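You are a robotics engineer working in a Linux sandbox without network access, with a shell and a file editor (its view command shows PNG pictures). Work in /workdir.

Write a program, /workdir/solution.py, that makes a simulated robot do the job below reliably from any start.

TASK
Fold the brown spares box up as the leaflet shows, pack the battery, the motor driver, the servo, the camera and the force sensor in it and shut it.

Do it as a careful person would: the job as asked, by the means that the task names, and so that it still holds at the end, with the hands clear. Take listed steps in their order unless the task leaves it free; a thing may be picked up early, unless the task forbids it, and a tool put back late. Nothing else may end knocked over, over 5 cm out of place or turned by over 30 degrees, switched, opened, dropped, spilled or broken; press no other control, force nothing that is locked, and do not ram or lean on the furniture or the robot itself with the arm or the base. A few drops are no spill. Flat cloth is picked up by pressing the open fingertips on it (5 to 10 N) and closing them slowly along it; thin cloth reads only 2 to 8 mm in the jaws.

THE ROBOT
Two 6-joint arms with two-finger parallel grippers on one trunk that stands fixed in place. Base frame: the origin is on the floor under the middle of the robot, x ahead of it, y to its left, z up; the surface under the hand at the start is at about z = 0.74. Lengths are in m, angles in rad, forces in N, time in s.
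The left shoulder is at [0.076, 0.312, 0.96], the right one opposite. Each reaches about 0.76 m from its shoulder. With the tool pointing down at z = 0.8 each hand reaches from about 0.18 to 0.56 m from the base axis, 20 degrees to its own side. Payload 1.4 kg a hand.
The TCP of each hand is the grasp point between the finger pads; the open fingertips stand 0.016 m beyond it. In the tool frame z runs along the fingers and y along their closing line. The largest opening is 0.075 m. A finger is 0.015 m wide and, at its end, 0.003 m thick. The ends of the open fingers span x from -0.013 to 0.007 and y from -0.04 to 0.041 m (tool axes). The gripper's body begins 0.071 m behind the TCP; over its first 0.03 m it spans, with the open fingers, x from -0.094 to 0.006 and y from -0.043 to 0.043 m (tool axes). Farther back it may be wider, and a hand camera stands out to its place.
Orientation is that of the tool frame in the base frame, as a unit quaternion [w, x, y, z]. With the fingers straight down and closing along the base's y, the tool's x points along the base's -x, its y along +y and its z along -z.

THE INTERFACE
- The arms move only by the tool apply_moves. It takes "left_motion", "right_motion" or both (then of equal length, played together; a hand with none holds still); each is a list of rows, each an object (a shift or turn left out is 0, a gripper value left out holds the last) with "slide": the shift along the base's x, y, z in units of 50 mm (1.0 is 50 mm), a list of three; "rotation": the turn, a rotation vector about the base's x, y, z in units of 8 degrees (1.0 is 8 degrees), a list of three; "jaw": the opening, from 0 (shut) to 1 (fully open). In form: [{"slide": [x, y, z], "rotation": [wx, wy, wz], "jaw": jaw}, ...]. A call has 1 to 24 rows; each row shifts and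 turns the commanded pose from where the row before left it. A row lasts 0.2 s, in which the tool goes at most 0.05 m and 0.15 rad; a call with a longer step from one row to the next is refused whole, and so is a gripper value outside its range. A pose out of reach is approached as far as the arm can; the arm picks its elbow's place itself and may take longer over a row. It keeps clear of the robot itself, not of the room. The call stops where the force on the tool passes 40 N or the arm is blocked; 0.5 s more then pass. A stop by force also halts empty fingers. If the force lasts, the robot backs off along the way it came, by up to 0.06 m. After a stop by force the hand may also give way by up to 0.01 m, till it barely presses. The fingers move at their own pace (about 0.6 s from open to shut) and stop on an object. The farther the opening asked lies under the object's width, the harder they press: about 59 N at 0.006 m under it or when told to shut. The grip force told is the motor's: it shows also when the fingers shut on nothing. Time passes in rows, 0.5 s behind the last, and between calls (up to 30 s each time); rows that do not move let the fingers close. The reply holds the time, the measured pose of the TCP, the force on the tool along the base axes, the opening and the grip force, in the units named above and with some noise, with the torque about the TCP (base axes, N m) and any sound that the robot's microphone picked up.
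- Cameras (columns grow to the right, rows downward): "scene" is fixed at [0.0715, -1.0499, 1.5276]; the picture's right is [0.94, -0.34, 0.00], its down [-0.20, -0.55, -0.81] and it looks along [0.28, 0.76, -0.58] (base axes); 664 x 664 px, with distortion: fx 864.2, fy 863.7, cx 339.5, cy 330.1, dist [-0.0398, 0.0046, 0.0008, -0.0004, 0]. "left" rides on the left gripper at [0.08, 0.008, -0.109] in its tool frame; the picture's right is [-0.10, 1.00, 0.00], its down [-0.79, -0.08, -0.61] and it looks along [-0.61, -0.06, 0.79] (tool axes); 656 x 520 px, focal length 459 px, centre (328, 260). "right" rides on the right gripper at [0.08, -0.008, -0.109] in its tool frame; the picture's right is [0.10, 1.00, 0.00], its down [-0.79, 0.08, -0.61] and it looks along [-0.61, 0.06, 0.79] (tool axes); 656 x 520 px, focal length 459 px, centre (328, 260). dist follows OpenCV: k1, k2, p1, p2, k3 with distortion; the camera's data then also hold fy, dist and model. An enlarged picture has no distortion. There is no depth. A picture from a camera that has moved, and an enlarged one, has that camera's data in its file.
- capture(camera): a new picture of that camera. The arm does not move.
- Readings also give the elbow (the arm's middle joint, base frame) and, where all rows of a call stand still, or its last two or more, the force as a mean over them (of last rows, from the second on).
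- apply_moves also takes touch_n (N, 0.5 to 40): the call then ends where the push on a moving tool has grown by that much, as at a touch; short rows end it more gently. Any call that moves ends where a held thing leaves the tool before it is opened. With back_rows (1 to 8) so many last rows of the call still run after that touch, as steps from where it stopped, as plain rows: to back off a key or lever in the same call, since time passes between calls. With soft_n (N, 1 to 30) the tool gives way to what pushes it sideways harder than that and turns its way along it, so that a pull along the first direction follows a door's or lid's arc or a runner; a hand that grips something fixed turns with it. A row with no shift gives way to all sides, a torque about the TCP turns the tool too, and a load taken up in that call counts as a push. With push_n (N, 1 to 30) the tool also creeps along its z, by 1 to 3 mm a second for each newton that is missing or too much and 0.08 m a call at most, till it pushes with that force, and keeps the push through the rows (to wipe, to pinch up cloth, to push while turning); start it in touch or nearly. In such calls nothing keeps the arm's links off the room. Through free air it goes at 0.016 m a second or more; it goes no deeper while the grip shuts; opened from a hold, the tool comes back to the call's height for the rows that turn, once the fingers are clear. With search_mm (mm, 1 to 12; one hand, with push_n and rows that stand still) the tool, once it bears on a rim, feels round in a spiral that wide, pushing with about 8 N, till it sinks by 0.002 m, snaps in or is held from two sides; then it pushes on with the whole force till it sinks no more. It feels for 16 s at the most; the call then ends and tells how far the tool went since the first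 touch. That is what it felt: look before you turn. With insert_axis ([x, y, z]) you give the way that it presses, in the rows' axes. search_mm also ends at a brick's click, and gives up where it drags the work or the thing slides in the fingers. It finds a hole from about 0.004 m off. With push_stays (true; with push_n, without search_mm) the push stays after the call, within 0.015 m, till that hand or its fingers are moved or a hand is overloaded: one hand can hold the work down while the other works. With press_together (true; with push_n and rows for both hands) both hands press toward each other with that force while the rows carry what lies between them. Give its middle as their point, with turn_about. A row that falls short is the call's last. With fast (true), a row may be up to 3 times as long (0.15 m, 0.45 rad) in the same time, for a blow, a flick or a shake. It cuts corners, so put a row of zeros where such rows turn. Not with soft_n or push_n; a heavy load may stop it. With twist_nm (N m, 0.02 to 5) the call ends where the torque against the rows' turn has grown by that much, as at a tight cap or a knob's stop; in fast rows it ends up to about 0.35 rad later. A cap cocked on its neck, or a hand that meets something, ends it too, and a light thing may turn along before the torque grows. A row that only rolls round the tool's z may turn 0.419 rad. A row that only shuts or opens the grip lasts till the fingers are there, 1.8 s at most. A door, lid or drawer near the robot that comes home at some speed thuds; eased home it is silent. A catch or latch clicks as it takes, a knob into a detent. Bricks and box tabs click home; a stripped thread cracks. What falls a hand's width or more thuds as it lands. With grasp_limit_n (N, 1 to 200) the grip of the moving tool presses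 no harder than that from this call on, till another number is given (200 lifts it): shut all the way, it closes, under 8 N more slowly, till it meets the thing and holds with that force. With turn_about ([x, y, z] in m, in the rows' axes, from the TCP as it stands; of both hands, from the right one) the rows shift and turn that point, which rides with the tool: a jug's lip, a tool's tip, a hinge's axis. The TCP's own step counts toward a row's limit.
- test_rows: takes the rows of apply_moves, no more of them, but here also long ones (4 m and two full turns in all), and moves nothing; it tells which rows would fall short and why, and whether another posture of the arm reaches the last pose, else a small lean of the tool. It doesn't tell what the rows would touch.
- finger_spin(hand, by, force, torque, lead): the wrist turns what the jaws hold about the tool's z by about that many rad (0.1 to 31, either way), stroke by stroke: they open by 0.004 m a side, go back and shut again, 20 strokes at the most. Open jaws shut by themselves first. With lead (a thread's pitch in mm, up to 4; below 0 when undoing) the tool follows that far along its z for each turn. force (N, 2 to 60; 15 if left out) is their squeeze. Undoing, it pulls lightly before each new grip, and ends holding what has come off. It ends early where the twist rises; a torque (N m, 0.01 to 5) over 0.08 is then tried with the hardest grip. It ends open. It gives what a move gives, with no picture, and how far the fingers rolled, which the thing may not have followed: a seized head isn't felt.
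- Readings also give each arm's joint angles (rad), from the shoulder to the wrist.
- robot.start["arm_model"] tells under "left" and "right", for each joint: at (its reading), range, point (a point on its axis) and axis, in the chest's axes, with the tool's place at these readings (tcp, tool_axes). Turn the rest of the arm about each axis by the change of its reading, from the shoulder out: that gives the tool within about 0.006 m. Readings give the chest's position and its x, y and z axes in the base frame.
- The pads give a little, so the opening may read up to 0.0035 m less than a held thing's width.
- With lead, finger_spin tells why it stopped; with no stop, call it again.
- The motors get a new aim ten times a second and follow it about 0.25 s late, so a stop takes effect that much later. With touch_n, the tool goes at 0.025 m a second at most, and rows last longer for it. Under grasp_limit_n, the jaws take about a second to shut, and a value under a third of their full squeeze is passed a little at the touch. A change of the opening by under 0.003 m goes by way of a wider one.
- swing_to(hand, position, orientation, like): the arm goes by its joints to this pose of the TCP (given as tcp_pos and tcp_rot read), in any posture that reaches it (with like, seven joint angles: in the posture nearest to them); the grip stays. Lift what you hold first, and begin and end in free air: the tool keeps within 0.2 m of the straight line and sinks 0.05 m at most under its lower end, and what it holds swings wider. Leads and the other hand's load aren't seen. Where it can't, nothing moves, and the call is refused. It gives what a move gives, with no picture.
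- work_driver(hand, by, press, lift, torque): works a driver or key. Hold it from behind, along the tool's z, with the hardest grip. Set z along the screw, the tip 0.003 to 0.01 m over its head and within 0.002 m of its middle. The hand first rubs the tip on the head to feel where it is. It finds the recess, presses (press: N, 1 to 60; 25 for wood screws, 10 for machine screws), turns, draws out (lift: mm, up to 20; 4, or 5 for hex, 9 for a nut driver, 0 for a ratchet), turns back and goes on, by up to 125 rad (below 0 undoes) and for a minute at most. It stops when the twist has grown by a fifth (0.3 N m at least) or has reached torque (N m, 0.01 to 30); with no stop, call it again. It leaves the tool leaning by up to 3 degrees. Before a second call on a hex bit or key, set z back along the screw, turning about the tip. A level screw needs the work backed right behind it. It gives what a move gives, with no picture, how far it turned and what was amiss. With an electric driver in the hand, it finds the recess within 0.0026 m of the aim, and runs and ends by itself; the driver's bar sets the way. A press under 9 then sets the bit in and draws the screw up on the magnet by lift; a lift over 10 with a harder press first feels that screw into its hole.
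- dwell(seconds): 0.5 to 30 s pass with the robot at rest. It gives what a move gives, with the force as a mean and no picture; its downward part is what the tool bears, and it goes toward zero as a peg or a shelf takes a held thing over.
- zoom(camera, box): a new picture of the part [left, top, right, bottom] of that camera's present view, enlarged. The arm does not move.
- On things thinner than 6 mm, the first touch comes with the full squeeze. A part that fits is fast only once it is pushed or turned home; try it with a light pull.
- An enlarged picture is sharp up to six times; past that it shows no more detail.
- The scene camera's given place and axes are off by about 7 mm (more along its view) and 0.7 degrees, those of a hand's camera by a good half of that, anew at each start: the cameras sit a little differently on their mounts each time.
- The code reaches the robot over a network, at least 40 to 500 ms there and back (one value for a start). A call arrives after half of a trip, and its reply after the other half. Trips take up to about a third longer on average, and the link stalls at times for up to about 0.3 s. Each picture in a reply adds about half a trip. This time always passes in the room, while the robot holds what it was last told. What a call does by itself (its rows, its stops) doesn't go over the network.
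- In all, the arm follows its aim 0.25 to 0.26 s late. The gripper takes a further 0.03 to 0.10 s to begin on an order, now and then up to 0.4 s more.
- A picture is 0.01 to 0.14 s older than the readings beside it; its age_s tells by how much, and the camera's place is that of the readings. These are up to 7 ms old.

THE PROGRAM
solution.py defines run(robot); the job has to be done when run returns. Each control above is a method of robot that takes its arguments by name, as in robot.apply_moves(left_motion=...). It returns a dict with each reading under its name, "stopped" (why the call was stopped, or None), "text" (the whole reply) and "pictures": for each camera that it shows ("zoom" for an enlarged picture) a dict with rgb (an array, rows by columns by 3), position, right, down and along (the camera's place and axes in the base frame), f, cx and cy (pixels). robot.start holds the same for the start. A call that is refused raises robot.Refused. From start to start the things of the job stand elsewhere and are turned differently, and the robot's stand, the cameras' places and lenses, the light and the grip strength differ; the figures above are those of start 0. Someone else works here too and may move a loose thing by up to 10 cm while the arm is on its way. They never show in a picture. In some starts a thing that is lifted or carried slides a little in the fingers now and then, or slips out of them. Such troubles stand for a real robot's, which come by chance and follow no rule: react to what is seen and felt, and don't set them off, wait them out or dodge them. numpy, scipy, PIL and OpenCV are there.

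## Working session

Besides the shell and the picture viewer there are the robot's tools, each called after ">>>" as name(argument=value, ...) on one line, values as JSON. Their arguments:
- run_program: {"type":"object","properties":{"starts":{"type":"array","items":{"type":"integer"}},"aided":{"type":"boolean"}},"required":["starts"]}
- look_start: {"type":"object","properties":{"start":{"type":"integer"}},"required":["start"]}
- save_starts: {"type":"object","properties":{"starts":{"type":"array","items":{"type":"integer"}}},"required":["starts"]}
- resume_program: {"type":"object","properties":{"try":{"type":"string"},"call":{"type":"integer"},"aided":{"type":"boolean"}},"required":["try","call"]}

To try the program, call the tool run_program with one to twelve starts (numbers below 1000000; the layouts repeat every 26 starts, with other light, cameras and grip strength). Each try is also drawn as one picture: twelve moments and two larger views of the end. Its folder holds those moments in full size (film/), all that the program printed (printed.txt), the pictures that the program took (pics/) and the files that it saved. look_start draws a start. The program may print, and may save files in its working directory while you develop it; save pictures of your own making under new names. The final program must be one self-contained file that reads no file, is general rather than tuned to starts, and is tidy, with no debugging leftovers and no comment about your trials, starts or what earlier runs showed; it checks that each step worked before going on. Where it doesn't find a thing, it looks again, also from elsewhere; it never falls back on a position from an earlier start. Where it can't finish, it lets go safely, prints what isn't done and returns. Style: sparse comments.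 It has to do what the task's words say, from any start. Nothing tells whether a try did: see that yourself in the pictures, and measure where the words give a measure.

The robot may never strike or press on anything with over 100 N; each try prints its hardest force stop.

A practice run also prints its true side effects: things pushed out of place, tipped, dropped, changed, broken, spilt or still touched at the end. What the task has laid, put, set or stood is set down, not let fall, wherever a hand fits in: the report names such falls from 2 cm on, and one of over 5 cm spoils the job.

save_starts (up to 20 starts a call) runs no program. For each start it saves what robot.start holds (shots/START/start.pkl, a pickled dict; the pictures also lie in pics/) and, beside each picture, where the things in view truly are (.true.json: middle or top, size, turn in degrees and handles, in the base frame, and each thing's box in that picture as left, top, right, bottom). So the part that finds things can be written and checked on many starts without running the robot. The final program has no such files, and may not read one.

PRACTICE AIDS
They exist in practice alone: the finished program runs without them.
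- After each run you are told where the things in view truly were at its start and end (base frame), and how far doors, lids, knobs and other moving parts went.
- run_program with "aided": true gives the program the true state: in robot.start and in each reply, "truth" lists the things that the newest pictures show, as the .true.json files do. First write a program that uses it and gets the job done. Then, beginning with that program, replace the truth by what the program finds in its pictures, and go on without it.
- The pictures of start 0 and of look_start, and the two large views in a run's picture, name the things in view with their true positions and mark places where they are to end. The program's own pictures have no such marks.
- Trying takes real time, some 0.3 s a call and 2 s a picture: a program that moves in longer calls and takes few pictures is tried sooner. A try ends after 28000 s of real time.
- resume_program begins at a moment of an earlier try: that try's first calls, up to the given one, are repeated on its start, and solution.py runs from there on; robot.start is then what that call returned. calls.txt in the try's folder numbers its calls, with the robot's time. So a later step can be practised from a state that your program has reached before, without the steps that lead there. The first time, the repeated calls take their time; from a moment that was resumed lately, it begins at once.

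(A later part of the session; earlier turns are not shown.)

>>> run_program(starts=[41,42,43,44,47,48,49,50,56,59,62,63], aided=true)

```text
start 41: the program ran to its end; ended at 1459 s after 578 calls; force stops 0; side effects: none; picture: runs/083_start41/film.png
truly, at the start (base frame, m): brown spares box middle [0.451, -0.12, 0.741], turned 11.0 degrees; battery middle [0.486, 0.326, 0.749], turned -126.0 degrees; brown spares box inside top [0.451, -0.118, 0.743], turned 11.0 degrees; motor driver middle [0.518, 0.244, 0.749], turned 60.0 degrees; servo middle [0.561, -0.354, 0.75], turned 102.0 degrees; camera middle [0.484, -0.401, 0.75], turned -113.0 degrees; force sensor middle [0.682, 0.232, 0.749], turned 113.0 degrees; brown spares box left front ear middle [0.359, -0.252, 0.741], turned to -0.0 degrees (shut 90.0, open 0.0); brown spares box lid flap middle [0.39, 0.191, 0.741], turned to 0.0 degrees (shut 90.0, open 0.0); brown spares box inner wall middle [0.482, -0.282, 0.741], turned to -0.0 degrees (shut 90.0, open 0.0); brown spares box wall top middle [0.477, -0.256, 0.741], turned to -0.0 degrees (shut 90.0, open 0.0); brown spares box front wall middle [0.472, -0.229, 0.741], turned to -0.0 degrees (shut 90.0, open 0.0); brown spares box left lid wing middle [0.305, 0.075, 0.741], turned to 0.0 degrees (shut 90.0, open 0.0)
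truly, at the end (base frame, m): brown spares box middle [0.401, -0.065, 0.741], turned -3.0 degrees; battery middle [0.438, -0.029, 0.752], turned 177.0 degrees; motor driver middle [0.407, -0.093, 0.752], turned 88.0 degrees; servo middle [0.36, -0.022, 0.753], turned -3.0 degrees; camera middle [0.45, -0.089, 0.753], turned -93.0 degrees; brown spares box wall top middle [0.396, -0.148, 0.79], turned to 77.3 degrees (shut 90.0, open 0.0); brown spares box front wall middle [0.396, -0.152, 0.766], turned to 89.6 degrees (shut 90.0, open 0.0); brown spares box inner wall middle [0.396, -0.145, 0.767], turned to 101.6 degrees (shut 90.0, open 0.0); brown spares box lid flap middle [0.396, -0.14, 0.773], turned to 87.8 degrees (shut 90.0, open 0.0); brown spares box left lid wing middle [0.317, -0.056, 0.773], turned to 99.2 degrees (shut 90.0, open 0.0); brown spares box left side middle [0.309, -0.06, 0.766], turned to 89.1 degrees (shut 90.0, open 0.0); brown spares box lid middle [0.401, -0.058, 0.791], turned to 91.6 degrees (shut 90.0, open 0.0); brown spares box left back ear middle [0.341, 0.022, 0.766], turned to 89.6 degrees (shut 90.0, open 0.0); brown spares box right lid wing middle [0.485, -0.066, 0.773], turned to 99.9 degrees (shut 90.0, open 0.0); brown spares box back wall middle [0.406, 0.022, 0.766], turned to 87.3 degrees (shut 90.0, open 0.0); brown spares box right side middle [0.492, -0.071, 0.766], turned to 89.1 degrees (shut 90.0, open 0.0)
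truly, parts that move: brown spares box left front ear turns from 90 (shut) to 0 (open) degrees: -0 at the start, -11.2 to 147.9 on the way, 89.6 at the end; brown spares box lid flap turns from 90 (shut) to 0 (open) degrees: 0 at the start, -0.1 to 124.9 on the way, 87.8 at the end; brown spares box inner wall turns from 90 (shut) to 0 (open) degrees: -0 at the start, -0.1 to 121.1 on the way, 101.6 at the end; brown spares box wall top turns from 90 (shut) to 0 (open) degrees: -0 at the start, -0.2 to 83.4 on the way, 77.3 at the end; brown spares box front wall turns from 90 (shut) to 0 (open) degrees: -0 at the start, -0.2 to 91.3 on the way, 89.6 at the end; brown spares box left lid wing turns from 90 (shut) to 0 (open) degrees: 0 at the start, 0 to 171.4 on the way, 99.2 at the end; brown spares box left side turns from 90 (shut) to 0 (open) degrees: -0 at the start, -0 to 139.9 on the way, 89.1 at the end; brown spares box lid turns from 90 (shut) to 0 (open) degrees: -0 at the start, -3.9 to 91.6 on the way, 91.6 at the end

start 42: the program ran to its end; ended at 1088 s after 491 calls; force stops 2, the hardest at 40 N; side effects: none; picture: runs/083_start42/film.png
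truly, at the start (base frame, m): brown spares box middle [0.377, -0.073, 0.741], turned 23.0 degrees; battery middle [0.489, 0.24, 0.749], turned 20.0 degrees; brown spares box inside top [0.377, -0.071, 0.743], turned 23.0 degrees; motor driver middle [0.4, 0.298, 0.749], turned 77.0 degrees; servo middle [0.384, -0.351, 0.75], turned -92.0 degrees; camera middle [0.577, -0.412, 0.75], turned 176.0 degrees; force sensor middle [0.481, 0.319, 0.749], turned -98.0 degrees; brown spares box left front ear middle [0.316, -0.222, 0.741], turned to -0.0 degrees (shut 90.0, open 0.0); brown spares box front wall middle [0.421, -0.175, 0.741], turned to -0.0 degrees (shut 90.0, open 0.0); brown spares box wall top middle [0.432, -0.2, 0.741], turned to -0.0 degrees (shut 90.0, open 0.0); brown spares box inner wall middle [0.442, -0.225, 0.741], turned to -0.0 degrees (shut 90.0, open 0.0); brown spares box left side middle [0.271, -0.119, 0.741], turned to 0.0 degrees (shut 90.0, open 0.0); brown spares box right front ear middle [0.528, -0.131, 0.741], turned to -0.0 degrees (shut 90.0, open 0.0); brown spares box left back ear middle [0.228, -0.017, 0.741], turned to 0.0 degrees (shut 90.0, open 0.0); brown spares box right side middle [0.484, -0.027, 0.741], turned to 0.0 degrees (shut 90.0, open 0.0); brown spares box back wall middle [0.334, 0.029, 0.741], turned to -0.0 degrees (shut 90.0, open 0.0)
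truly, at the end (base frame, m): brown spares box middle [0.378, -0.018, 0.741], turned -1.0 degrees; battery middle [0.41, 0.017, 0.752], turned 0.0 degrees; brown spares box inside top [0.378, -0.016, 0.743], turned -1.0 degrees; motor driver middle [0.376, -0.043, 0.752], turned -91.0 degrees; servo middle [0.336, 0.017, 0.753], turned -180.0 degrees; camera middle [0.427, -0.043, 0.753], turned 180.0 degrees; force sensor middle [0.331, -0.042, 0.752], turned -129.0 degrees; brown spares box wall top middle [0.377, -0.101, 0.79], turned to 77.8 degrees (shut 90.0, open 0.0); brown spares box left front ear middle [0.314, -0.101, 0.766], turned to 89.6 degrees (shut 90.0, open 0.0); brown spares box front wall middle [0.377, -0.105, 0.766], turned to 89.5 degrees (shut 90.0, open 0.0); brown spares box inner wall middle [0.377, -0.098, 0.767], turned to 101.2 degrees (shut 90.0, open 0.0); brown spares box lid flap middle [0.377, -0.093, 0.773], turned to 87.8 degrees (shut 90.0, open 0.0); brown spares box left back ear middle [0.314, 0.066, 0.766], turned to 89.5 degrees (shut 90.0, open 0.0); brown spares box back wall middle [0.379, 0.07, 0.766], turned to 87.3 degrees (shut 90.0, open 0.0); brown spares box lid middle [0.378, -0.011, 0.791], turned to 91.7 degrees (shut 90.0, open 0.0); brown spares box left lid wing middle [0.293, -0.013, 0.772], turned to 97.9 degrees (shut 90.0, open 0.0)
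truly, parts that move: brown spares box left front ear turns from 90 (shut) to 0 (open) degrees: -0 at the start, -16 to 146.1 on the way, 89.6 at the end; brown spares box front wall turns from 90 (shut) to 0 (open) degrees: -0 at the start, -0.2 to 92.7 on the way, 89.5 at the end; brown spares box wall top turns from 90 (shut) to 0 (open) degrees: -0 at the start, -0.8 to 80.9 on the way, 77.8 at the end; brown spares box inner wall turns from 90 (shut) to 0 (open) degrees: -0 at the start, -0.1 to 120.3 on the way, 101.2 at the end; brown spares box left side turns from 90 (shut) to 0 (open) degrees: 0 at the start, 0 to 142 on the way, 89.1 at the end; brown spares box right front ear turns from 90 (shut) to 0 (open) degrees: -0 at the start, -26.1 to 144.9 on the way, 89.6 at the end; brown spares box left back ear turns from 90 (shut) to 0 (open) degrees: 0 at the start, -16 to 172 on the way, 89.5 at the end; brown spares box right side turns from 90 (shut) to 0 (open) degrees: 0 at the start, 0 to 145.7 on the way, 88.6 at the end

start 43: the program ran to its end; ended at 1000 s after 443 calls; force stops 1, the hardest at 40 N; side effects: none; picture: runs/083_start43/film.png
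truly, at the start (base frame, m): brown spares box middle [0.454, -0.093, 0.741], turned 33.0 degrees; battery middle [0.4, 0.306, 0.749], turned -160.0 degrees; brown spares box inside top [0.453, -0.092, 0.743], turned 33.0 degrees; motor driver middle [0.549, 0.275, 0.749], turned -176.0 degrees; servo middle [0.699, -0.293, 0.75], turned -63.0 degrees; camera middle [0.379, -0.36, 0.75], turned -106.0 degrees; force sensor middle [0.378, 0.397, 0.749], turned -128.0 degrees; brown spares box left side middle [0.357, -0.155, 0.741], turned to 0.0 degrees (shut 90.0, open 0.0); brown spares box left front ear middle [0.418, -0.25, 0.741], turned to -0.0 degrees (shut 90.0, open 0.0); brown spares box left back ear middle [0.298, -0.062, 0.741], turned to 0.0 degrees (shut 90.0, open 0.0); brown spares box front wall middle [0.514, -0.186, 0.741], turned to -0.0 degrees (shut 90.0, open 0.0); brown spares box back wall middle [0.395, 0.0, 0.741], turned to -0.0 degrees (shut 90.0, open 0.0); brown spares box wall top middle [0.529, -0.21, 0.741], turned to -0.0 degrees (shut 90.0, open 0.0); brown spares box inner wall middle [0.543, -0.232, 0.741], turned to -0.0 degrees (shut 90.0, open 0.0); brown spares box left lid wing middle [0.247, 0.035, 0.741], turned to 0.0 degrees (shut 90.0, open 0.0); brown spares box right side middle [0.552, -0.031, 0.741], turned to 0.0 degrees (shut 90.0, open 0.0)
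truly, at the end (base frame, m): brown spares box middle [0.392, -0.021, 0.741], turned 2.0 degrees; battery middle [0.425, 0.015, 0.752], turned -179.0 degrees; brown spares box inside top [0.392, -0.019, 0.743], turned 2.0 degrees; motor driver middle [0.393, -0.048, 0.752], turned -88.0 degrees; servo middle [0.347, 0.014, 0.753], turned -178.0 degrees; camera middle [0.441, -0.046, 0.753], turned -88.0 degrees; force sensor middle [0.343, -0.048, 0.752], turned -127.0 degrees; brown spares box wall top middle [0.394, -0.105, 0.79], turned to 77.5 degrees (shut 90.0, open 0.0); brown spares box left front ear middle [0.332, -0.106, 0.766], turned to 89.6 degrees (shut 90.0, open 0.0); brown spares box front wall middle [0.394, -0.108, 0.766], turned to 89.5 degrees (shut 90.0, open 0.0); brown spares box inner wall middle [0.394, -0.101, 0.767], turned to 101.4 degrees (shut 90.0, open 0.0); brown spares box lid flap middle [0.394, -0.096, 0.773], turned to 87.9 degrees (shut 90.0, open 0.0); brown spares box left back ear middle [0.325, 0.06, 0.766], turned to 89.5 degrees (shut 90.0, open 0.0); brown spares box back wall middle [0.389, 0.067, 0.766], turned to 87.3 degrees (shut 90.0, open 0.0); brown spares box left side middle [0.3, -0.024, 0.766], turned to 89.1 degrees (shut 90.0, open 0.0); brown spares box left lid wing middle [0.307, -0.02, 0.773], turned to 98.3 degrees (shut 90.0, open 0.0)
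truly, parts that move: brown spares box left side turns from 90 (shut) to 0 (open) degrees: 0 at the start, 0 to 138.6 on the way, 89.1 at the end; brown spares box left front ear turns from 90 (shut) to 0 (open) degrees: -0 at the start, -8.4 to 145.5 on the way, 89.6 at the end; brown spares box left back ear turns from 90 (shut) to 0 (open) degrees: 0 at the start, -8.4 to 172 on the way, 89.5 at the end; brown spares box front wall turns from 90 (shut) to 0 (open) degrees: -0 at the start, -0.3 to 90.8 on the way, 89.5 at the end; brown spares box back wall turns from 90 (shut) to 0 (open) degrees: -0 at the start, -0.5 to 90.5 on the way, 87.3 at the end; brown spares box wall top turns from 90 (shut) to 0 (open) degrees: -0 at the start, -1.5 to 81.4 on the way, 77.5 at the end; brown spares box inner wall turns from 90 (shut) to 0 (open) degrees: -0 at the start, -0.1 to 120.8 on the way, 101.4 at the end; brown spares box left lid wing turns from 90 (shut) to 0 (open) degrees: 0 at the start, 0 to 170.5 on the way, 98.3 at the end

start 44: the program ran to its end; ended at 1096 s after 442 calls; force stops 1, the hardest at 40 N; side effects: none; picture: runs/083_start44/film.png
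truly, at the start (base frame, m): brown spares box middle [0.532, 0.075, 0.741], turned 3.0 degrees; battery middle [0.427, 0.544, 0.749], turned -83.0 degrees; brown spares box inside top [0.532, 0.077, 0.743], turned 3.0 degrees; motor driver middle [0.476, 0.459, 0.749], turned -19.0 degrees; servo middle [0.344, -0.106, 0.75], turned 133.0 degrees; camera middle [0.357, -0.183, 0.75], turned 39.0 degrees; force sensor middle [0.342, 0.528, 0.749], turned -47.0 degrees; brown spares box left lid wing middle [0.415, 0.289, 0.741], turned to 0.0 degrees (shut 90.0, open 0.0); brown spares box left side middle [0.416, 0.069, 0.741], turned to 0.0 degrees (shut 90.0, open 0.0); brown spares box left front ear middle [0.422, -0.043, 0.741], turned to -0.0 degrees (shut 90.0, open 0.0); brown spares box lid flap middle [0.516, 0.392, 0.741], turned to 0.0 degrees (shut 90.0, open 0.0); brown spares box lid middle [0.521, 0.291, 0.741], turned to 0.0 degrees (shut 90.0, open 0.0); brown spares box left back ear middle [0.411, 0.179, 0.741], turned to 0.0 degrees (shut 90.0, open 0.0); brown spares box front wall middle [0.537, -0.036, 0.741], turned to -0.0 degrees (shut 90.0, open 0.0); brown spares box wall top middle [0.539, -0.063, 0.741], turned to -0.0 degrees (shut 90.0, open 0.0); brown spares box back wall middle [0.526, 0.186, 0.741], turned to -0.0 degrees (shut 90.0, open 0.0)
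truly, at the end (base frame, m): brown spares box middle [0.405, 0.003, 0.741], turned 1.0 degrees; battery middle [0.438, 0.04, 0.752], turned -179.0 degrees; brown spares box inside top [0.405, 0.004, 0.743], turned 1.0 degrees; motor driver middle [0.407, -0.017, 0.752], turned -89.0 degrees; servo middle [0.364, 0.038, 0.753], turned -178.0 degrees; camera middle [0.458, -0.022, 0.753], turned 1.0 degrees; force sensor middle [0.358, -0.025, 0.752], turned -46.0 degrees; brown spares box wall top middle [0.407, -0.081, 0.79], turned to 78.7 degrees (shut 90.0, open 0.0); brown spares box left front ear middle [0.344, -0.082, 0.766], turned to 89.6 degrees (shut 90.0, open 0.0); brown spares box left back ear middle [0.339, 0.085, 0.766], turned to 89.6 degrees (shut 90.0, open 0.0); brown spares box back wall middle [0.404, 0.09, 0.766], turned to 87.3 degrees (shut 90.0, open 0.0); brown spares box front wall middle [0.407, -0.084, 0.766], turned to 89.5 degrees (shut 90.0, open 0.0); brown spares box inner wall middle [0.407, -0.077, 0.767], turned to 100.2 degrees (shut 90.0, open 0.0); brown spares box lid flap middle [0.407, -0.073, 0.772], turned to 87.7 degrees (shut 90.0, open 0.0); brown spares box right back ear middle [0.469, 0.087, 0.766], turned to 89.6 degrees (shut 90.0, open 0.0); brown spares box left lid wing middle [0.321, 0.005, 0.772], turned to 97.3 degrees (shut 90.0, open 0.0)
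truly, parts that move: brown spares box left lid wing turns from 90 (shut) to 0 (open) degrees: 0 at the start, 0 to 168.7 on the way, 97.3 at the end; brown spares box left side turns from 90 (shut) to 0 (open) degrees: 0 at the start, 0 to 138.3 on the way, 89.1 at the end; brown spares box left front ear turns from 90 (shut) to 0 (open) degrees: -0 at the start, -7.8 to 146.2 on the way, 89.6 at the end; brown spares box lid flap turns from 90 (shut) to 0 (open) degrees: 0 at the start, 0 to 125.2 on the way, 87.7 at the end; brown spares box lid turns from 90 (shut) to 0 (open) degrees: 0 at the start, -0.4 to 91.8 on the way, 91.8 at the end; brown spares box left back ear turns from 90 (shut) to 0 (open) degrees: 0 at the start, -7.8 to 172 on the way, 89.6 at the end; brown spares box front wall turns from 90 (shut) to 0 (open) degrees: -0 at the start, -0.5 to 92.4 on the way, 89.5 at the end; brown spares box wall top turns from 90 (shut) to 0 (open) degrees: -0 at the start, -1.4 to 80.6 on the way, 78.7 at the end

start 47: the program ran to its end; ended at 957 s after 416 calls; force stops 0; side effects: none; picture: runs/083_start47/film.png
truly, at the start (base frame, m): brown spares box middle [0.541, -0.19, 0.741], turned 8.0 degrees; battery middle [0.35, -0.026, 0.749], turned 81.0 degrees; brown spares box inside top [0.541, -0.189, 0.743], turned 8.0 degrees; motor driver middle [0.45, 0.25, 0.749], turned 72.0 degrees; servo middle [0.413, -0.406, 0.75], turned -82.0 degrees; camera middle [0.355, -0.334, 0.75], turned -168.0 degrees; force sensor middle [0.398, 0.326, 0.749], turned 68.0 degrees; brown spares box left side middle [0.427, -0.206, 0.741], turned to 0.0 degrees (shut 90.0, open 0.0); brown spares box left back ear middle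 [0.412, -0.097, 0.741], turned to 0.0 degrees (shut 90.0, open 0.0); brown spares box left front ear middle [0.442, -0.318, 0.741], turned to -0.0 degrees (shut 90.0, open 0.0); brown spares box back wall middle [0.526, -0.081, 0.741], turned to -0.0 degrees (shut 90.0, open 0.0); brown spares box left lid wing middle [0.407, 0.012, 0.741], turned to 0.0 degrees (shut 90.0, open 0.0); brown spares box front wall middle [0.556, -0.3, 0.741], turned to -0.0 degrees (shut 90.0, open 0.0); brown spares box wall top middle [0.56, -0.327, 0.741], turned to -0.0 degrees (shut 90.0, open 0.0); brown spares box inner wall middle [0.564, -0.354, 0.741], turned to 0.0 degrees (shut 90.0, open 0.0); brown spares box lid middle [0.512, 0.024, 0.741], turned to 0.0 degrees (shut 90.0, open 0.0)
truly, at the end (base frame, m): brown spares box middle [0.415, -0.009, 0.741], turned 3.0 degrees; brown spares box wall top middle [0.42, -0.093, 0.79], turned to 77.0 degrees (shut 90.0, open 0.0); brown spares box front wall middle [0.42, -0.096, 0.766], turned to 89.6 degrees (shut 90.0, open 0.0); brown spares box inner wall middle [0.42, -0.089, 0.767], turned to 102.0 degrees (shut 90.0, open 0.0); brown spares box lid flap middle [0.42, -0.085, 0.773], turned to 87.9 degrees (shut 90.0, open 0.0); brown spares box left back ear middle [0.345, 0.07, 0.766], turned to 89.5 degrees (shut 90.0, open 0.0); brown spares box back wall middle [0.41, 0.078, 0.766], turned to 87.3 degrees (shut 90.0, open 0.0); brown spares box left side middle [0.323, -0.015, 0.766], turned to 89.1 degrees (shut 90.0, open 0.0); brown spares box left lid wing middle [0.331, -0.011, 0.773], turned to 99.6 degrees (shut 90.0, open 0.0); brown spares box lid middle [0.415, -0.002, 0.791], turned to 91.5 degrees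 (shut 90.0, open 0.0)
truly, parts that move: brown spares box left side turns from 90 (shut) to 0 (open) degrees: 0 at the start, 0 to 140 on the way, 89.1 at the end; brown spares box left back ear turns from 90 (shut) to 0 (open) degrees: 0 at the start, -11.3 to 172.1 on the way, 89.5 at the end; brown spares box left front ear turns from 90 (shut) to 0 (open) degrees: -0 at the start, -11.3 to 146.7 on the way, 89.6 at the end; brown spares box back wall turns from 90 (shut) to 0 (open) degrees: -0 at the start, -0.4 to 90.5 on the way, 87.3 at the end; brown spares box left lid wing turns from 90 (shut) to 0 (open) degrees: 0 at the start, 0 to 172 on the way, 99.6 at the end; brown spares box front wall turns from 90 (shut) to 0 (open) degrees: -0 at the start, -0.3 to 92.1 on the way, 89.6 at the end; brown spares box wall top turns from 90 (shut) to 0 (open) degrees: -0 at the start, -0.9 to 82.5 on the way, 77 at the end; brown spares box inner wall turns from 90 (shut) to 0 (open) degrees: 0 at the start, 0 to 118.8 on the way, 102 at the end

start 48: the program ran to its end; ended at 1084 s after 446 calls; force stops 1, the hardest at 40 N; side effects: none; picture: runs/083_start48/film.png
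truly, at the start (base frame, m): brown spares box middle [0.506, -0.008, 0.741], turned 58.0 degrees; battery middle [0.633, 0.359, 0.749], turned -11.0 degrees; brown spares box inside top [0.504, -0.008, 0.743], turned 58.0 degrees; motor driver middle [0.424, 0.322, 0.749], turned 109.0 degrees; servo middle [0.445, -0.287, 0.75], turned -2.0 degrees; camera middle [0.334, -0.313, 0.75], turned 9.0 degrees; force sensor middle [0.546, 0.471, 0.749], turned 0.0 degrees; brown spares box left back ear middle [0.351, -0.047, 0.741], turned to 0.0 degrees (shut 90.0, open 0.0); brown spares box left side middle [0.444, -0.106, 0.741], turned to 0.0 degrees (shut 90.0, open 0.0); brown spares box left lid wing middle [0.264, 0.02, 0.741], turned to 0.0 degrees (shut 90.0, open 0.0); brown spares box back wall middle [0.412, 0.051, 0.741], turned to -0.0 degrees (shut 90.0, open 0.0); brown spares box lid middle [0.323, 0.107, 0.741], turned to -0.0 degrees (shut 90.0, open 0.0); brown spares box left front ear middle [0.539, -0.166, 0.741], turned to -0.0 degrees (shut 90.0, open 0.0); brown spares box lid flap middle [0.238, 0.162, 0.741], turned to -0.0 degrees (shut 90.0, open 0.0); brown spares box front wall middle [0.599, -0.068, 0.741], turned to -0.0 degrees (shut 90.0, open 0.0); brown spares box right back ear middle [0.475, 0.148, 0.741], turned to 0.0 degrees (shut 90.0, open 0.0)
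truly, at the end (base frame, m): brown spares box middle [0.381, -0.008, 0.741], turned -2.0 degrees; battery middle [0.42, 0.028, 0.752], turned -2.0 degrees; brown spares box inside top [0.381, -0.006, 0.743], turned -2.0 degrees; motor driver middle [0.383, -0.029, 0.752], turned -91.0 degrees; servo middle [0.343, 0.03, 0.753], turned -1.0 degrees; camera middle [0.43, -0.035, 0.753], turned -1.0 degrees; force sensor middle [0.332, -0.033, 0.752], turned -122.0 degrees; brown spares box wall top middle [0.379, -0.091, 0.79], turned to 75.5 degrees (shut 90.0, open 0.0); brown spares box left back ear middle [0.319, 0.077, 0.766], turned to 89.5 degrees (shut 90.0, open 0.0); brown spares box back wall middle [0.384, 0.08, 0.766], turned to 87.3 degrees (shut 90.0, open 0.0); brown spares box left front ear middle [0.317, -0.089, 0.766], turned to 89.6 degrees (shut 90.0, open 0.0); brown spares box front wall middle [0.379, -0.094, 0.766], turned to 89.6 degrees (shut 90.0, open 0.0); brown spares box lid flap middle [0.379, -0.083, 0.773], turned to 88.0 degrees (shut 90.0, open 0.0); brown spares box inner wall middle [0.379, -0.087, 0.768], turned to 103.4 degrees (shut 90.0, open 0.0); brown spares box right back ear middle [0.449, 0.074, 0.766], turned to 89.5 degrees (shut 90.0, open 0.0); brown spares box lid middle [0.382, -0.001, 0.791], turned to 91.4 degrees (shut 90.0, open 0.0)
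truly, parts that move: brown spares box left back ear turns from 90 (shut) to 0 (open) degrees: 0 at the start, -7.4 to 172 on the way, 89.5 at the end; brown spares box left side turns from 90 (shut) to 0 (open) degrees: 0 at the start, 0 to 138.2 on the way, 89 at the end; brown spares box left lid wing turns from 90 (shut) to 0 (open) degrees: 0 at the start, 0 to 169.3 on the way, 97.8 at the end; brown spares box back wall turns from 90 (shut) to 0 (open) degrees: -0 at the start, -0.3 to 90.6 on the way, 87.3 at the end; brown spares box lid turns from 90 (shut) to 0 (open) degrees: -0 at the start, -0.5 to 91.4 on the way, 91.4 at the end; brown spares box left front ear turns from 90 (shut) to 0 (open) degrees: -0 at the start, -7.5 to 145.7 on the way, 89.6 at the end; brown spares box lid flap turns from 90 (shut) to 0 (open) degrees: -0 at the start, -0 to 120.4 on the way, 88 at the end; brown spares box front wall turns from 90 (shut) to 0 (open) degrees: -0 at the start, -0.2 to 90.8 on the way, 89.6 at the end

start 49: the program ran to its end; ended at 1124 s after 450 calls; force stops 0; side effects: none; picture: runs/083_start49/film.png
truly, at the start (base frame, m): brown spares box middle [0.489, -0.053, 0.741], turned -5.0 degrees; battery middle [0.705, 0.239, 0.749], turned -147.0 degrees; brown spares box inside top [0.489, -0.051, 0.743], turned -5.0 degrees; motor driver middle [0.336, 0.229, 0.749], turned -151.0 degrees; servo middle [0.316, -0.077, 0.75], turned 102.0 degrees; camera middle [0.381, -0.28, 0.75], turned 143.0 degrees; force sensor middle [0.421, 0.333, 0.749], turned -54.0 degrees; brown spares box left lid wing middle [0.403, 0.175, 0.741], turned to 0.0 degrees (shut 90.0, open 0.0); brown spares box left back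 ear middle [0.384, 0.067, 0.741], turned to 0.0 degrees (shut 90.0, open 0.0); brown spares box lid middle [0.508, 0.163, 0.741], turned to 0.0 degrees (shut 90.0, open 0.0); brown spares box left side middle [0.374, -0.042, 0.741], turned to 0.0 degrees (shut 90.0, open 0.0); brown spares box left front ear middle [0.364, -0.155, 0.741], turned to -0.0 degrees (shut 90.0, open 0.0); brown spares box lid flap middle [0.517, 0.263, 0.741], turned to 0.0 degrees (shut 90.0, open 0.0); brown spares box back wall middle [0.499, 0.058, 0.741], turned to -0.0 degrees (shut 90.0, open 0.0); brown spares box front wall middle [0.479, -0.163, 0.741], turned to -0.0 degrees (shut 90.0, open 0.0); brown spares box right lid wing middle [0.613, 0.157, 0.741], turned to 0.0 degrees (shut 90.0, open 0.0)
truly, at the end (base frame, m): brown spares box middle [0.375, -0.021, 0.741], turned 2.0 degrees; battery middle [0.412, 0.017, 0.752], turned -178.0 degrees; brown spares box inside top [0.375, -0.019, 0.743], turned 2.0 degrees; motor driver middle [0.379, -0.043, 0.752], turned 92.0 degrees; servo middle [0.334, 0.013, 0.753], turned -177.0 degrees; camera middle [0.427, -0.044, 0.753], turned 92.0 degrees; force sensor middle [0.329, -0.049, 0.752], turned 20.0 degrees; brown spares box wall top middle [0.378, -0.104, 0.79], turned to 79.4 degrees (shut 90.0, open 0.0); brown spares box left front ear middle [0.316, -0.106, 0.766], turned to 89.6 degrees (shut 90.0, open 0.0); brown spares box front wall middle [0.379, -0.107, 0.766], turned to 89.5 degrees (shut 90.0, open 0.0); brown spares box inner wall middle [0.378, -0.1, 0.767], turned to 99.6 degrees (shut 90.0, open 0.0); brown spares box lid flap middle [0.378, -0.096, 0.773], turned to 87.8 degrees (shut 90.0, open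 0.0); brown spares box left back ear middle [0.307, 0.06, 0.766], turned to 89.5 degrees (shut 90.0, open 0.0); brown spares box back wall middle [0.372, 0.067, 0.766], turned to 87.4 degrees (shut 90.0, open 0.0); brown spares box right back ear middle [0.437, 0.065, 0.766], turned to 89.5 degrees (shut 90.0, open 0.0); brown spares box left lid wing middle [0.292, -0.02, 0.773], turned to 100.3 degrees (shut 90.0, open 0.0)
truly, parts that move: brown spares box left lid wing turns from 90 (shut) to 0 (open) degrees: 0 at the start, 0 to 172 on the way, 100.3 at the end; brown spares box left back ear turns from 90 (shut) to 0 (open) degrees: 0 at the start, -0.9 to 172 on the way, 89.5 at the end; brown spares box lid turns from 90 (shut) to 0 (open) degrees: 0 at the start, -0.6 to 91.6 on the way, 91.6 at the end; brown spares box left side turns from 90 (shut) to 0 (open) degrees: 0 at the start, -0.2 to 141 on the way, 89.1 at the end; brown spares box left front ear turns from 90 (shut) to 0 (open) degrees: -0 at the start, -13.4 to 148.1 on the way, 89.6 at the end; brown spares box lid flap turns from 90 (shut) to 0 (open) degrees: 0 at the start, 0 to 122.5 on the way, 87.8 at the end; brown spares box back wall turns from 90 (shut) to 0 (open) degrees: -0 at the start, -0.4 to 90.6 on the way, 87.4 at the end; brown spares box front wall turns from 90 (shut) to 0 (open) degrees: -0 at the start, -0.2 to 90.8 on the way, 89.5 at the end

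start 50: the program ran to its end; ended at 742 s after 318 calls; force stops 2, the hardest at 40 N; side effects: none; picture: runs/083_start50/film.png
truly, at the start (base frame, m): brown spares box middle [0.393, -0.016, 0.741], turned 30.0 degrees; brown spares box inside top [0.392, -0.014, 0.743], turned 30.0 degrees; motor driver middle [0.333, 0.411, 0.749], turned 12.0 degrees; servo middle [0.354, -0.263, 0.75], turned 141.0 degrees; camera middle [0.231, -0.284, 0.75], turned 178.0 degrees; force sensor middle [0.554, 0.15, 0.749], turned -1.0 degrees; brown spares box left side middle [0.293, -0.074, 0.741], turned to 0.0 degrees (shut 90.0, open 0.0); brown spares box right lid wing middle [0.373, 0.227, 0.741], turned to 0.0 degrees (shut 90.0, open 0.0); brown spares box lid middle [0.284, 0.171, 0.741], turned to 0.0 degrees (shut 90.0, open 0.0); brown spares box right back ear middle [0.437, 0.138, 0.741], turned to 0.0 degrees (shut 90.0, open 0.0); brown spares box left back ear middle [0.237, 0.021, 0.741], turned to 0.0 degrees (shut 90.0, open 0.0); brown spares box back wall middle [0.337, 0.08, 0.741], turned to -0.0 degrees (shut 90.0, open 0.0); brown spares box left front ear middle [0.35, -0.171, 0.741], turned to -0.0 degrees (shut 90.0, open 0.0); brown spares box lid flap middle [0.233, 0.258, 0.741], turned to 0.0 degrees (shut 90.0, open 0.0); brown spares box left lid wing middle [0.191, 0.121, 0.741], turned to 0.0 degrees (shut 90.0, open 0.0); brown spares box front wall middle [0.449, -0.111, 0.741], turned to -0.0 degrees (shut 90.0, open 0.0)
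truly, at the end (base frame, m): brown spares box middle [0.382, -0.012, 0.742], turned 2.0 degrees; brown spares box inside top [0.382, -0.011, 0.743], turned 2.0 degrees; motor driver middle [0.364, 0.445, 0.749], turned 1.0 degrees; servo middle [0.354, -0.263, 0.75], turned 141.0 degrees; camera middle [0.231, -0.284, 0.75], turned 178.0 degrees; force sensor middle [0.544, 0.39, 0.749], turned 45.0 degrees; brown spares box lid flap middle [0.373, 0.292, 0.76], turned to 68.3 degrees (shut 90.0, open 0.0); brown spares box left lid wing middle [0.29, 0.204, 0.76], turned to 95.3 degrees (shut 90.0, open 0.0); brown spares box lid middle [0.375, 0.204, 0.741], turned to 0.1 degrees (shut 90.0, open 0.0); brown spares box right lid wing middle [0.459, 0.209, 0.76], turned to 100.3 degrees (shut 90.0, open 0.0); brown spares box wall top middle [0.384, -0.096, 0.79], turned to 77.5 degrees (shut 90.0, open 0.0); brown spares box front wall middle [0.384, -0.099, 0.766], turned to 89.5 degrees (shut 90.0, open 0.0); brown spares box back wall middle [0.378, 0.098, 0.742], turned to -0.1 degrees (shut 90.0, open 0.0); brown spares box inner wall middle [0.384, -0.092, 0.767], turned to 101.5 degrees (shut 90.0, open 0.0); brown spares box left back ear middle [0.314, 0.068, 0.766], turned to 90.7 degrees (shut 90.0, open 0.0); brown spares box right back ear middle [0.444, 0.072, 0.766], turned to 91.8 degrees (shut 90.0, open 0.0)
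truly, parts that move: brown spares box left side turns from 90 (shut) to 0 (open) degrees: 0 at the start, 0 to 140.2 on the way, 88.6 at the end; brown spares box right lid wing turns from 90 (shut) to 0 (open) degrees: 0 at the start, 0 to 172 on the way, 100.3 at the end; brown spares box lid turns from 90 (shut) to 0 (open) degrees: 0 at the start, -0.2 to 2.2 on the way, 0.1 at the end; brown spares box right back ear turns from 90 (shut) to 0 (open) degrees: 0 at the start, -29.2 to 172 on the way, 91.8 at the end; brown spares box left back ear turns from 90 (shut) to 0 (open) degrees: 0 at the start, -11.9 to 172 on the way, 90.7 at the end; brown spares box back wall turns from 90 (shut) to 0 (open) degrees: -0 at the start, -0.6 to 0.2 on the way, -0.1 at the end; brown spares box left front ear turns from 90 (shut) to 0 (open) degrees: -0 at the start, -11.9 to 145.6 on the way, 89.6 at the end; brown spares box lid flap turns from 90 (shut) to 0 (open) degrees: 0 at the start, 0 to 126.5 on the way, 68.3 at the end

start 56: the program ran to its end; ended at 1150 s after 409 calls; force stops 2, the hardest at 51 N; side effects: spares lid is still touched; picture: runs/083_start56/film.png
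truly, at the start (base frame, m): brown spares box middle [0.374, -0.024, 0.741], turned 1.0 degrees; battery middle [0.25, 0.385, 0.749], turned -69.0 degrees; brown spares box inside top [0.374, -0.022, 0.743], turned 1.0 degrees; motor driver middle [0.376, 0.497, 0.749], turned 169.0 degrees; servo middle [0.215, -0.185, 0.75], turned 145.0 degrees; camera middle [0.387, -0.269, 0.75], turned -10.0 degrees; force sensor middle [0.597, 0.242, 0.749], turned -163.0 degrees; brown spares box lid flap middle [0.366, 0.294, 0.741], turned to 0.0 degrees (shut 90.0, open 0.0); brown spares box front wall middle [0.377, -0.134, 0.741], turned to -0.0 degrees (shut 90.0, open 0.0); brown spares box left front ear middle [0.261, -0.139, 0.741], turned to -0.0 degrees (shut 90.0, open 0.0); brown spares box wall top middle [0.377, -0.162, 0.741], turned to -0.0 degrees (shut 90.0, open 0.0); brown spares box left side middle [0.258, -0.026, 0.741], turned to 0.0 degrees (shut 90.0, open 0.0); brown spares box lid middle [0.368, 0.193, 0.741], turned to 0.0 degrees (shut 90.0, open 0.0); brown spares box inner wall middle [0.378, -0.189, 0.741], turned to 0.0 degrees (shut 90.0, open 0.0); brown spares box right lid wing middle [0.474, 0.199, 0.741], turned to 0.0 degrees (shut 90.0, open 0.0); brown spares box left lid wing middle [0.263, 0.193, 0.741], turned to 0.0 degrees (shut 90.0, open 0.0)
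truly, at the end (base frame, m): brown spares box middle [0.317, -0.146, 0.741], turned 23.0 degrees; battery middle [0.322, -0.098, 0.752], turned 24.0 degrees; brown spares box inside top [0.316, -0.144, 0.743], turned 23.0 degrees; motor driver middle [0.33, -0.159, 0.752], turned 120.0 degrees; servo middle [0.246, -0.135, 0.753], turned -156.0 degrees; camera middle [0.373, -0.15, 0.753], turned 111.0 degrees; force sensor middle [0.292, -0.209, 0.752], turned 128.0 degrees; brown spares box wall top middle [0.349, -0.223, 0.79], turned to 76.8 degrees (shut 90.0, open 0.0); brown spares box front wall middle [0.35, -0.226, 0.766], turned to 89.6 degrees (shut 90.0, open 0.0); brown spares box inner wall middle [0.348, -0.219, 0.767], turned to 102.1 degrees (shut 90.0, open 0.0); brown spares box right front ear middle [0.407, -0.198, 0.766], turned to 89.6 degrees (shut 90.0, open 0.0); brown spares box left side middle [0.232, -0.182, 0.766], turned to 88.6 degrees (shut 90.0, open 0.0); brown spares box lid flap middle [0.225, 0.071, 0.914], turned to 33.6 degrees (shut 90.0, open 0.0); brown spares box right lid wing middle [0.334, 0.04, 0.851], turned to 85.8 degrees (shut 90.0, open 0.0); brown spares box right side middle [0.402, -0.11, 0.766], turned to 88.6 degrees (shut 90.0, open 0.0); brown spares box left back ear middle [0.225, -0.095, 0.766], turned to 91.0 degrees (shut 90.0, open 0.0)
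truly, parts that move: brown spares box lid flap turns from 90 (shut) to 0 (open) degrees: 0 at the start, 0 to 123.9 on the way, 33.6 at the end; brown spares box front wall turns from 90 (shut) to 0 (open) degrees: -0 at the start, -0.2 to 91.2 on the way, 89.6 at the end; brown spares box left front ear turns from 90 (shut) to 0 (open) degrees: -0 at the start, -3.7 to 147.4 on the way, 89.6 at the end; brown spares box wall top turns from 90 (shut) to 0 (open) degrees: -0 at the start, -1.5 to 80.2 on the way, 76.8 at the end; brown spares box left side turns from 90 (shut) to 0 (open) degrees: 0 at the start, 0 to 136.3 on the way, 88.6 at the end; brown spares box lid turns from 90 (shut) to 0 (open) degrees: 0 at the start, -0.4 to 10.8 on the way, 2.4 at the end; brown spares box inner wall turns from 90 (shut) to 0 (open) degrees: 0 at the start, -0.1 to 122.9 on the way, 102.1 at the end; brown spares box right lid wing turns from 90 (shut) to 0 (open) degrees: 0 at the start, 0 to 172 on the way, 85.8 at the end

start 59: the program ran to its end; ended at 1001 s after 438 calls; force stops 2, the hardest at 40 N; side effects: none; picture: runs/083_start59/film.png
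truly, at the start (base frame, m): brown spares box middle [0.429, -0.003, 0.741], turned 4.0 degrees; battery middle [0.605, 0.455, 0.749], turned 95.0 degrees; brown spares box inside top [0.428, -0.001, 0.743], turned 4.0 degrees; motor driver middle [0.534, 0.351, 0.749], turned -92.0 degrees; servo middle [0.293, -0.195, 0.75], turned -96.0 degrees; camera middle [0.519, -0.249, 0.75], turned -110.0 degrees; force sensor middle [0.336, 0.433, 0.749], turned -4.0 degrees; top tool chest drawer middle [0.611, -0.7, 0.872], slid to 0.0 (shut 0.0, open 0.375); brown spares box inner wall middle [0.439, -0.168, 0.741], turned to 0.0 degrees (shut 90.0, open 0.0); brown spares box lid flap middle [0.408, 0.313, 0.741], turned to 0.0 degrees (shut 90.0, open 0.0); second tool chest drawer middle [0.611, -0.7, 0.779], slid to 0.0 (shut 0.0, open 0.375); safety goggles middle [0.7, -0.7, 0.997], turned -100.0 degrees; brown spares box wall top middle [0.437, -0.141, 0.741], turned to -0.0 degrees (shut 90.0, open 0.0); brown spares box left front ear middle [0.321, -0.123, 0.741], turned to -0.0 degrees (shut 90.0, open 0.0); brown spares box left lid wing middle [0.309, 0.209, 0.741], turned to 0.0 degrees (shut 90.0, open 0.0); brown spares box front wall middle [0.436, -0.114, 0.741], turned to -0.0 degrees (shut 90.0, open 0.0)
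truly, at the end (base frame, m): brown spares box middle [0.379, -0.024, 0.741], turned -4.0 degrees; battery middle [0.419, 0.009, 0.752], turned 177.0 degrees; brown spares box inside top [0.379, -0.022, 0.743], turned -4.0 degrees; motor driver middle [0.379, -0.048, 0.752], turned 86.0 degrees; servo middle [0.338, 0.017, 0.753], turned -4.0 degrees; camera middle [0.427, -0.054, 0.753], turned -94.0 degrees; force sensor middle [0.33, -0.044, 0.752], turned -6.0 degrees; brown spares box wall top middle [0.373, -0.107, 0.79], turned to 83.0 degrees (shut 90.0, open 0.0); brown spares box left front ear middle [0.311, -0.103, 0.766], turned to 89.6 degrees (shut 90.0, open 0.0); brown spares box front wall middle [0.373, -0.11, 0.766], turned to 89.4 degrees (shut 90.0, open 0.0); brown spares box inner wall middle [0.374, -0.103, 0.767], turned to 96.0 degrees (shut 90.0, open 0.0); brown spares box lid flap middle [0.374, -0.099, 0.773], turned to 87.9 degrees (shut 90.0, open 0.0); brown spares box left back ear middle [0.32, 0.064, 0.766], turned to 89.5 degrees (shut 90.0, open 0.0); brown spares box back wall middle [0.385, 0.064, 0.766], turned to 87.3 degrees (shut 90.0, open 0.0); brown spares box right back ear middle [0.449, 0.056, 0.766], turned to 89.5 degrees (shut 90.0, open 0.0); brown spares box left lid wing middle [0.295, -0.014, 0.773], turned to 98.3 degrees (shut 90.0, open 0.0)
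truly, parts that move: top tool chest drawer slides from 0 (shut) to 375 (open) mm: 0 at the start, 0 to 0 on the way, 0 at the end; brown spares box inner wall turns from 90 (shut) to 0 (open) degrees: 0 at the start, -0.1 to 121.6 on the way, 96 at the end; brown spares box lid flap turns from 90 (shut) to 0 (open) degrees: 0 at the start, 0 to 123 on the way, 87.9 at the end; second tool chest drawer slides from 0 (shut) to 375 (open) mm: 0 at the start, 0 to 0 on the way, 0 at the end; brown spares box wall top turns from 90 (shut) to 0 (open) degrees: -0 at the start, -1.1 to 86.2 on the way, 83 at the end; brown spares box left front ear turns from 90 (shut) to 0 (open) degrees: -0 at the start, -7 to 145.9 on the way, 89.6 at the end; brown spares box left lid wing turns from 90 (shut) to 0 (open) degrees: 0 at the start, 0 to 170 on the way, 98.3 at the end; brown spares box front wall turns from 90 (shut) to 0 (open) degrees: -0 at the start, -0.4 to 90.9 on the way, 89.4 at the end

start 62: the program ran to its end; ended at 977 s after 445 calls; force stops 1, the hardest at 40 N; side effects: none; picture: runs/083_start62/film.png
truly, at the start (base frame, m): brown spares box middle [0.488, -0.067, 0.741], turned -10.0 degrees; battery middle [0.377, 0.33, 0.749], turned 14.0 degrees; brown spares box inside top [0.488, -0.066, 0.743], turned -10.0 degrees; motor driver middle [0.647, 0.394, 0.749], turned -5.0 degrees; servo middle [0.356, -0.32, 0.75], turned -7.0 degrees; camera middle [0.499, -0.323, 0.75], turned -155.0 degrees; force sensor middle [0.727, 0.31, 0.749], turned 101.0 degrees; brown spares box left side middle [0.374, -0.048, 0.741], turned to 0.0 degrees (shut 90.0, open 0.0); brown spares box left front ear middle [0.355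, -0.159, 0.741], turned to -0.0 degrees (shut 90.0, open 0.0); brown spares box left back ear middle [0.393, 0.061, 0.741], turned to 0.0 degrees (shut 90.0, open 0.0); brown spares box front wall middle [0.47, -0.177, 0.741], turned to -0.0 degrees (shut 90.0, open 0.0); brown spares box wall top middle [0.465, -0.204, 0.741], turned to -0.0 degrees (shut 90.0, open 0.0); brown spares box inner wall middle [0.46, -0.23, 0.741], turned to 0.0 degrees (shut 90.0, open 0.0); brown spares box back wall middle [0.507, 0.042, 0.741], turned to -0.0 degrees (shut 90.0, open 0.0); brown spares box left lid wing middle [0.421, 0.167, 0.741], turned to 0.0 degrees (shut 90.0, open 0.0); brown spares box right side middle [0.602, -0.087, 0.741], turned to 0.0 degrees (shut 90.0, open 0.0)
truly, at the end (base frame, m): brown spares box middle [0.379, -0.016, 0.741], turned 3.0 degrees; battery middle [0.409, 0.021, 0.752], turned 4.0 degrees; brown spares box inside top [0.379, -0.014, 0.743], turned 3.0 degrees; motor driver middle [0.382, -0.047, 0.752], turned -87.0 degrees; servo middle [0.336, 0.02, 0.753], turned 4.0 degrees; camera middle [0.429, -0.035, 0.753], turned -87.0 degrees; force sensor middle [0.339, -0.045, 0.752], turned 125.0 degrees; brown spares box left front ear middle [0.321, -0.103, 0.766], turned to 89.6 degrees (shut 90.0, open 0.0); brown spares box wall top middle [0.383, -0.1, 0.79], turned to 78.1 degrees (shut 90.0, open 0.0); brown spares box front wall middle [0.384, -0.103, 0.766], turned to 89.5 degrees (shut 90.0, open 0.0); brown spares box inner wall middle [0.383, -0.096, 0.767], turned to 100.9 degrees (shut 90.0, open 0.0); brown spares box lid flap middle [0.383, -0.091, 0.772], turned to 87.8 degrees (shut 90.0, open 0.0); brown spares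 box left back ear middle [0.309, 0.064, 0.766], turned to 89.6 degrees (shut 90.0, open 0.0); brown spares box back wall middle [0.374, 0.071, 0.766], turned to 87.4 degrees (shut 90.0, open 0.0); brown spares box right back ear middle [0.439, 0.071, 0.766], turned to 89.6 degrees (shut 90.0, open 0.0); brown spares box left side middle [0.287, -0.021, 0.766], turned to 89.1 degrees (shut 90.0, open 0.0)
truly, parts that move: brown spares box left side turns from 90 (shut) to 0 (open) degrees: 0 at the start, 0 to 137.7 on the way, 89.1 at the end; brown spares box left front ear turns from 90 (shut) to 0 (open) degrees: -0 at the start, -6.6 to 149.7 on the way, 89.6 at the end; brown spares box left back ear turns from 90 (shut) to 0 (open) degrees: 0 at the start, -6.6 to 172 on the way, 89.6 at the end; brown spares box front wall turns from 90 (shut) to 0 (open) degrees: -0 at the start, -0.5 to 91.4 on the way, 89.5 at the end; brown spares box wall top turns from 90 (shut) to 0 (open) degrees: -0 at the start, -1.4 to 81.2 on the way, 78.1 at the end; brown spares box inner wall turns from 90 (shut) to 0 (open) degrees: 0 at the start, 0 to 122 on the way, 100.9 at the end; brown spares box back wall turns from 90 (shut) to 0 (open) degrees: -0 at the start, -0.5 to 90.5 on the way, 87.4 at the end; brown spares box left lid wing turns from 90 (shut) to 0 (open) degrees: 0 at the start, 0 to 165.1 on the way, 94.9 at the end

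start 63: the program ran to its end; ended at 899 s after 402 calls; force stops 1, the hardest at 40 N; side effects: none; picture: runs/083_start63/film.png
truly, at the start (base frame, m): brown spares box middle [0.404, 0.109, 0.741], turned -8.0 degrees; battery middle [0.535, 0.482, 0.749], turned -136.0 degrees; brown spares box inside top [0.404, 0.111, 0.743], turned -8.0 degrees; motor driver middle [0.654, 0.442, 0.749], turned 128.0 degrees; servo middle [0.401, -0.208, 0.75], turned 82.0 degrees; camera middle [0.492, -0.149, 0.75], turned 75.0 degrees; force sensor middle [0.388, 0.479, 0.749], turned -84.0 degrees; brown spares box left lid wing middle [0.33, 0.341, 0.741], turned to 0.0 degrees (shut 90.0, open 0.0); brown spares box lid middle [0.434, 0.323, 0.741], turned to 0.0 degrees (shut 90.0, open 0.0); brown spares box left back ear middle [0.305, 0.235, 0.741], turned to 0.0 degrees (shut 90.0, open 0.0); brown spares box lid flap middle [0.448, 0.423, 0.741], turned to 0.0 degrees (shut 90.0, open 0.0); brown spares box back wall middle [0.419, 0.219, 0.741], turned to -0.0 degrees (shut 90.0, open 0.0); brown spares box right lid wing middle [0.539, 0.312, 0.741], turned to 0.0 degrees (shut 90.0, open 0.0); brown spares box left side middle [0.289, 0.126, 0.741], turned to 0.0 degrees (shut 90.0, open 0.0); brown spares box right back ear middle [0.534, 0.202, 0.741], turned to 0.0 degrees (shut 90.0, open 0.0); socket middle [0.59, -0.571, 0.974], turned -92.0 degrees
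truly, at the end (base frame, m): brown spares box middle [0.39, 0.0, 0.741], turned 1.0 degrees; battery middle [0.427, 0.036, 0.752], turned -179.0 degrees; brown spares box inside top [0.39, 0.002, 0.743], turned 1.0 degrees; motor driver middle [0.398, -0.025, 0.752], turned 91.0 degrees; servo middle [0.348, 0.037, 0.753], turned 0.0 degrees; camera middle [0.447, -0.024, 0.753], turned 91.0 degrees; force sensor middle [0.344, -0.028, 0.752], turned -83.0 degrees; brown spares box wall top middle [0.391, -0.084, 0.79], turned to 77.4 degrees (shut 90.0, open 0.0); brown spares box left front ear middle [0.329, -0.084, 0.766], turned to 89.6 degrees (shut 90.0, open 0.0); brown spares box left back ear middle [0.325, 0.083, 0.766], turned to 89.5 degrees (shut 90.0, open 0.0); brown spares box back wall middle [0.389, 0.088, 0.766], turned to 87.3 degrees (shut 90.0, open 0.0); brown spares box front wall middle [0.391, -0.087, 0.766], turned to 89.6 degrees (shut 90.0, open 0.0); socket middle [0.59, -0.571, 0.974], turned -92.0 degrees; brown spares box inner wall middle [0.391, -0.08, 0.767], turned to 101.6 degrees (shut 90.0, open 0.0); brown spares box lid flap middle [0.391, -0.075, 0.773], turned to 87.8 degrees (shut 90.0, open 0.0); brown spares box right back ear middle [0.454, 0.084, 0.766], turned to 89.6 degrees (shut 90.0, open 0.0)
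truly, parts that move: brown spares box left lid wing turns from 90 (shut) to 0 (open) degrees: 0 at the start, 0 to 167.9 on the way, 95.9 at the end; brown spares box lid turns from 90 (shut) to 0 (open) degrees: 0 at the start, -0.5 to 91.7 on the way, 91.7 at the end; brown spares box left back ear turns from 90 (shut) to 0 (open) degrees: 0 at the start, -2.8 to 172 on the way, 89.5 at the end; brown spares box lid flap turns from 90 (shut) to 0 (open) degrees: 0 at the start, 0 to 125.4 on the way, 87.8 at the end; brown spares box back wall turns from 90 (shut) to 0 (open) degrees: -0 at the start, -0.8 to 90.6 on the way, 87.3 at the end; brown spares box right lid wing turns from 90 (shut) to 0 (open) degrees: 0 at the start, 0 to 172 on the way, 95.8 at the end; brown spares box left side turns from 90 (shut) to 0 (open) degrees: 0 at the start, 0 to 135.9 on the way, 89.1 at the end; brown spares box right back ear turns from 90 (shut) to 0 (open) degrees: 0 at the start, -18.3 to 172 on the way, 89.6 at the end
```

```bash
cd /workdir; grep -a -n "STOPPED\|REACH\|^Stopped\|^The box\|Error" runs/083_*/log.txt | cut -c1-210; for n in 'left side' 'right side'; do grep -a -c "Q pry $n" runs/083_*/log.txt | cut -d: -f2 | tr '\n' ' '; echo; done
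```

```text
runs/083_start41/log.txt:27:STOPPED stopped in row 14 (left hand): the held thing left the tool; the commanded pose is now the measured one
runs/083_start41/log.txt:546:STOPPED stopped in row 10 (right hand): the held thing left the tool; the commanded pose is now the measured one
runs/083_start41/log.txt:582:STOPPED the box has moved
runs/083_start41/log.txt:596:STOPPED the box has moved
runs/083_start41/log.txt:625:STOPPED the box has moved
runs/083_start41/log.txt:655:STOPPED the lid would not come down
runs/083_start41/log.txt:780:The box is folded, packed and shut.
runs/083_start42/log.txt:227:STOPPED the jaws catch the inner wall's edge
runs/083_start42/log.txt:334:STOPPED stopped in row 3 (left hand): the force on the tool passed its limit at 40 N (the readings are from after the stop); the commanded pose is now the measured one
runs/083_start42/log.txt:360:STOPPED stopped in row 2 (left hand): the force on the tool passed its limit at 40 N (the readings are from after the stop); the commanded pose is now the measured one
runs/083_start42/log.txt:555:STOPPED the box has moved
runs/083_start42/log.txt:670:The box is folded, packed and shut.
runs/083_start43/log.txt:586:The box is folded, packed and shut.
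runs/083_start44/log.txt:210:STOPPED the jaws catch the inner wall's edge
runs/083_start44/log.txt:267:STOPPED stopped in row 4 (left hand): the force on the tool passed its limit at 40 N (the readings are from after the stop); the commanded pose is now the measured one
runs/083_start44/log.txt:584:The box is folded, packed and shut.
runs/083_start47/log.txt:546:The box is folded, packed and shut.
runs/083_start48/log.txt:601:The box is folded, packed and shut.
runs/083_start49/log.txt:476:STOPPED the box has moved
runs/083_start49/log.txt:538:STOPPED stopped in row 9 (left hand): the held thing left the tool; the commanded pose is now the measured one
runs/083_start49/log.txt:601:The box is folded, packed and shut.
runs/083_start50/log.txt:334:STOPPED an arm fell short
runs/083_start50/log.txt:438:REACH no clear way for the left hand
runs/083_start50/log.txt:439:REACH no clear way for the left hand
runs/083_start50/log.txt:440:REACH no clear way for the left hand
runs/083_start50/log.txt:441:REACH no clear way for the left hand
runs/083_start50/log.txt:442:REACH no clear way for the left hand
runs/083_start50/log.txt:443:Stopped, as no clear way for the left hand. Not done: fold the lid, pack the parts, shut the box.
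runs/083_start56/log.txt:400:STOPPED stopped in row 3 (right hand): the force on the tool passed its limit at 51 N (the readings are from after the stop) (forearm on the other arm); the commanded pose is now th
runs/083_start56/log.txt:524:STOPPED the box has moved
runs/083_start56/log.txt:543:STOPPED the box has moved
runs/083_start56/log.txt:577:REACH the lid is out of reach
runs/083_start56/log.txt:578:REACH the lid is out of reach
runs/083_start56/log.txt:579:REACH the lid is out of reach
runs/083_start56/log.txt:580:REACH the lid is out of reach
runs/083_start56/log.txt:581:REACH the lid is out of reach
runs/083_start56/log.txt:582:Stopped, as the lid would not shut. Not done: shut the box.
runs/083_start59/log.txt:610:The box is folded, packed and shut.
runs/083_start62/log.txt:39:STOPPED stopped in row 3 (right hand): the force on the tool passed its limit at 40 N (the readings are from after the stop); the commanded pose is now the measured one
runs/083_start62/log.txt:516:STOPPED the force sensor has slipped
runs/083_start62/log.txt:588:The box is folded, packed and shut.
runs/083_start63/log.txt:60:STOPPED an arm fell short
runs/083_start63/log.txt:530:The box is folded, packed and shut.
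1 1 1 1 1 2 1 1 2 2 1 1 
1 1 3 1 1 1 1 2 1 2 1 1 
```

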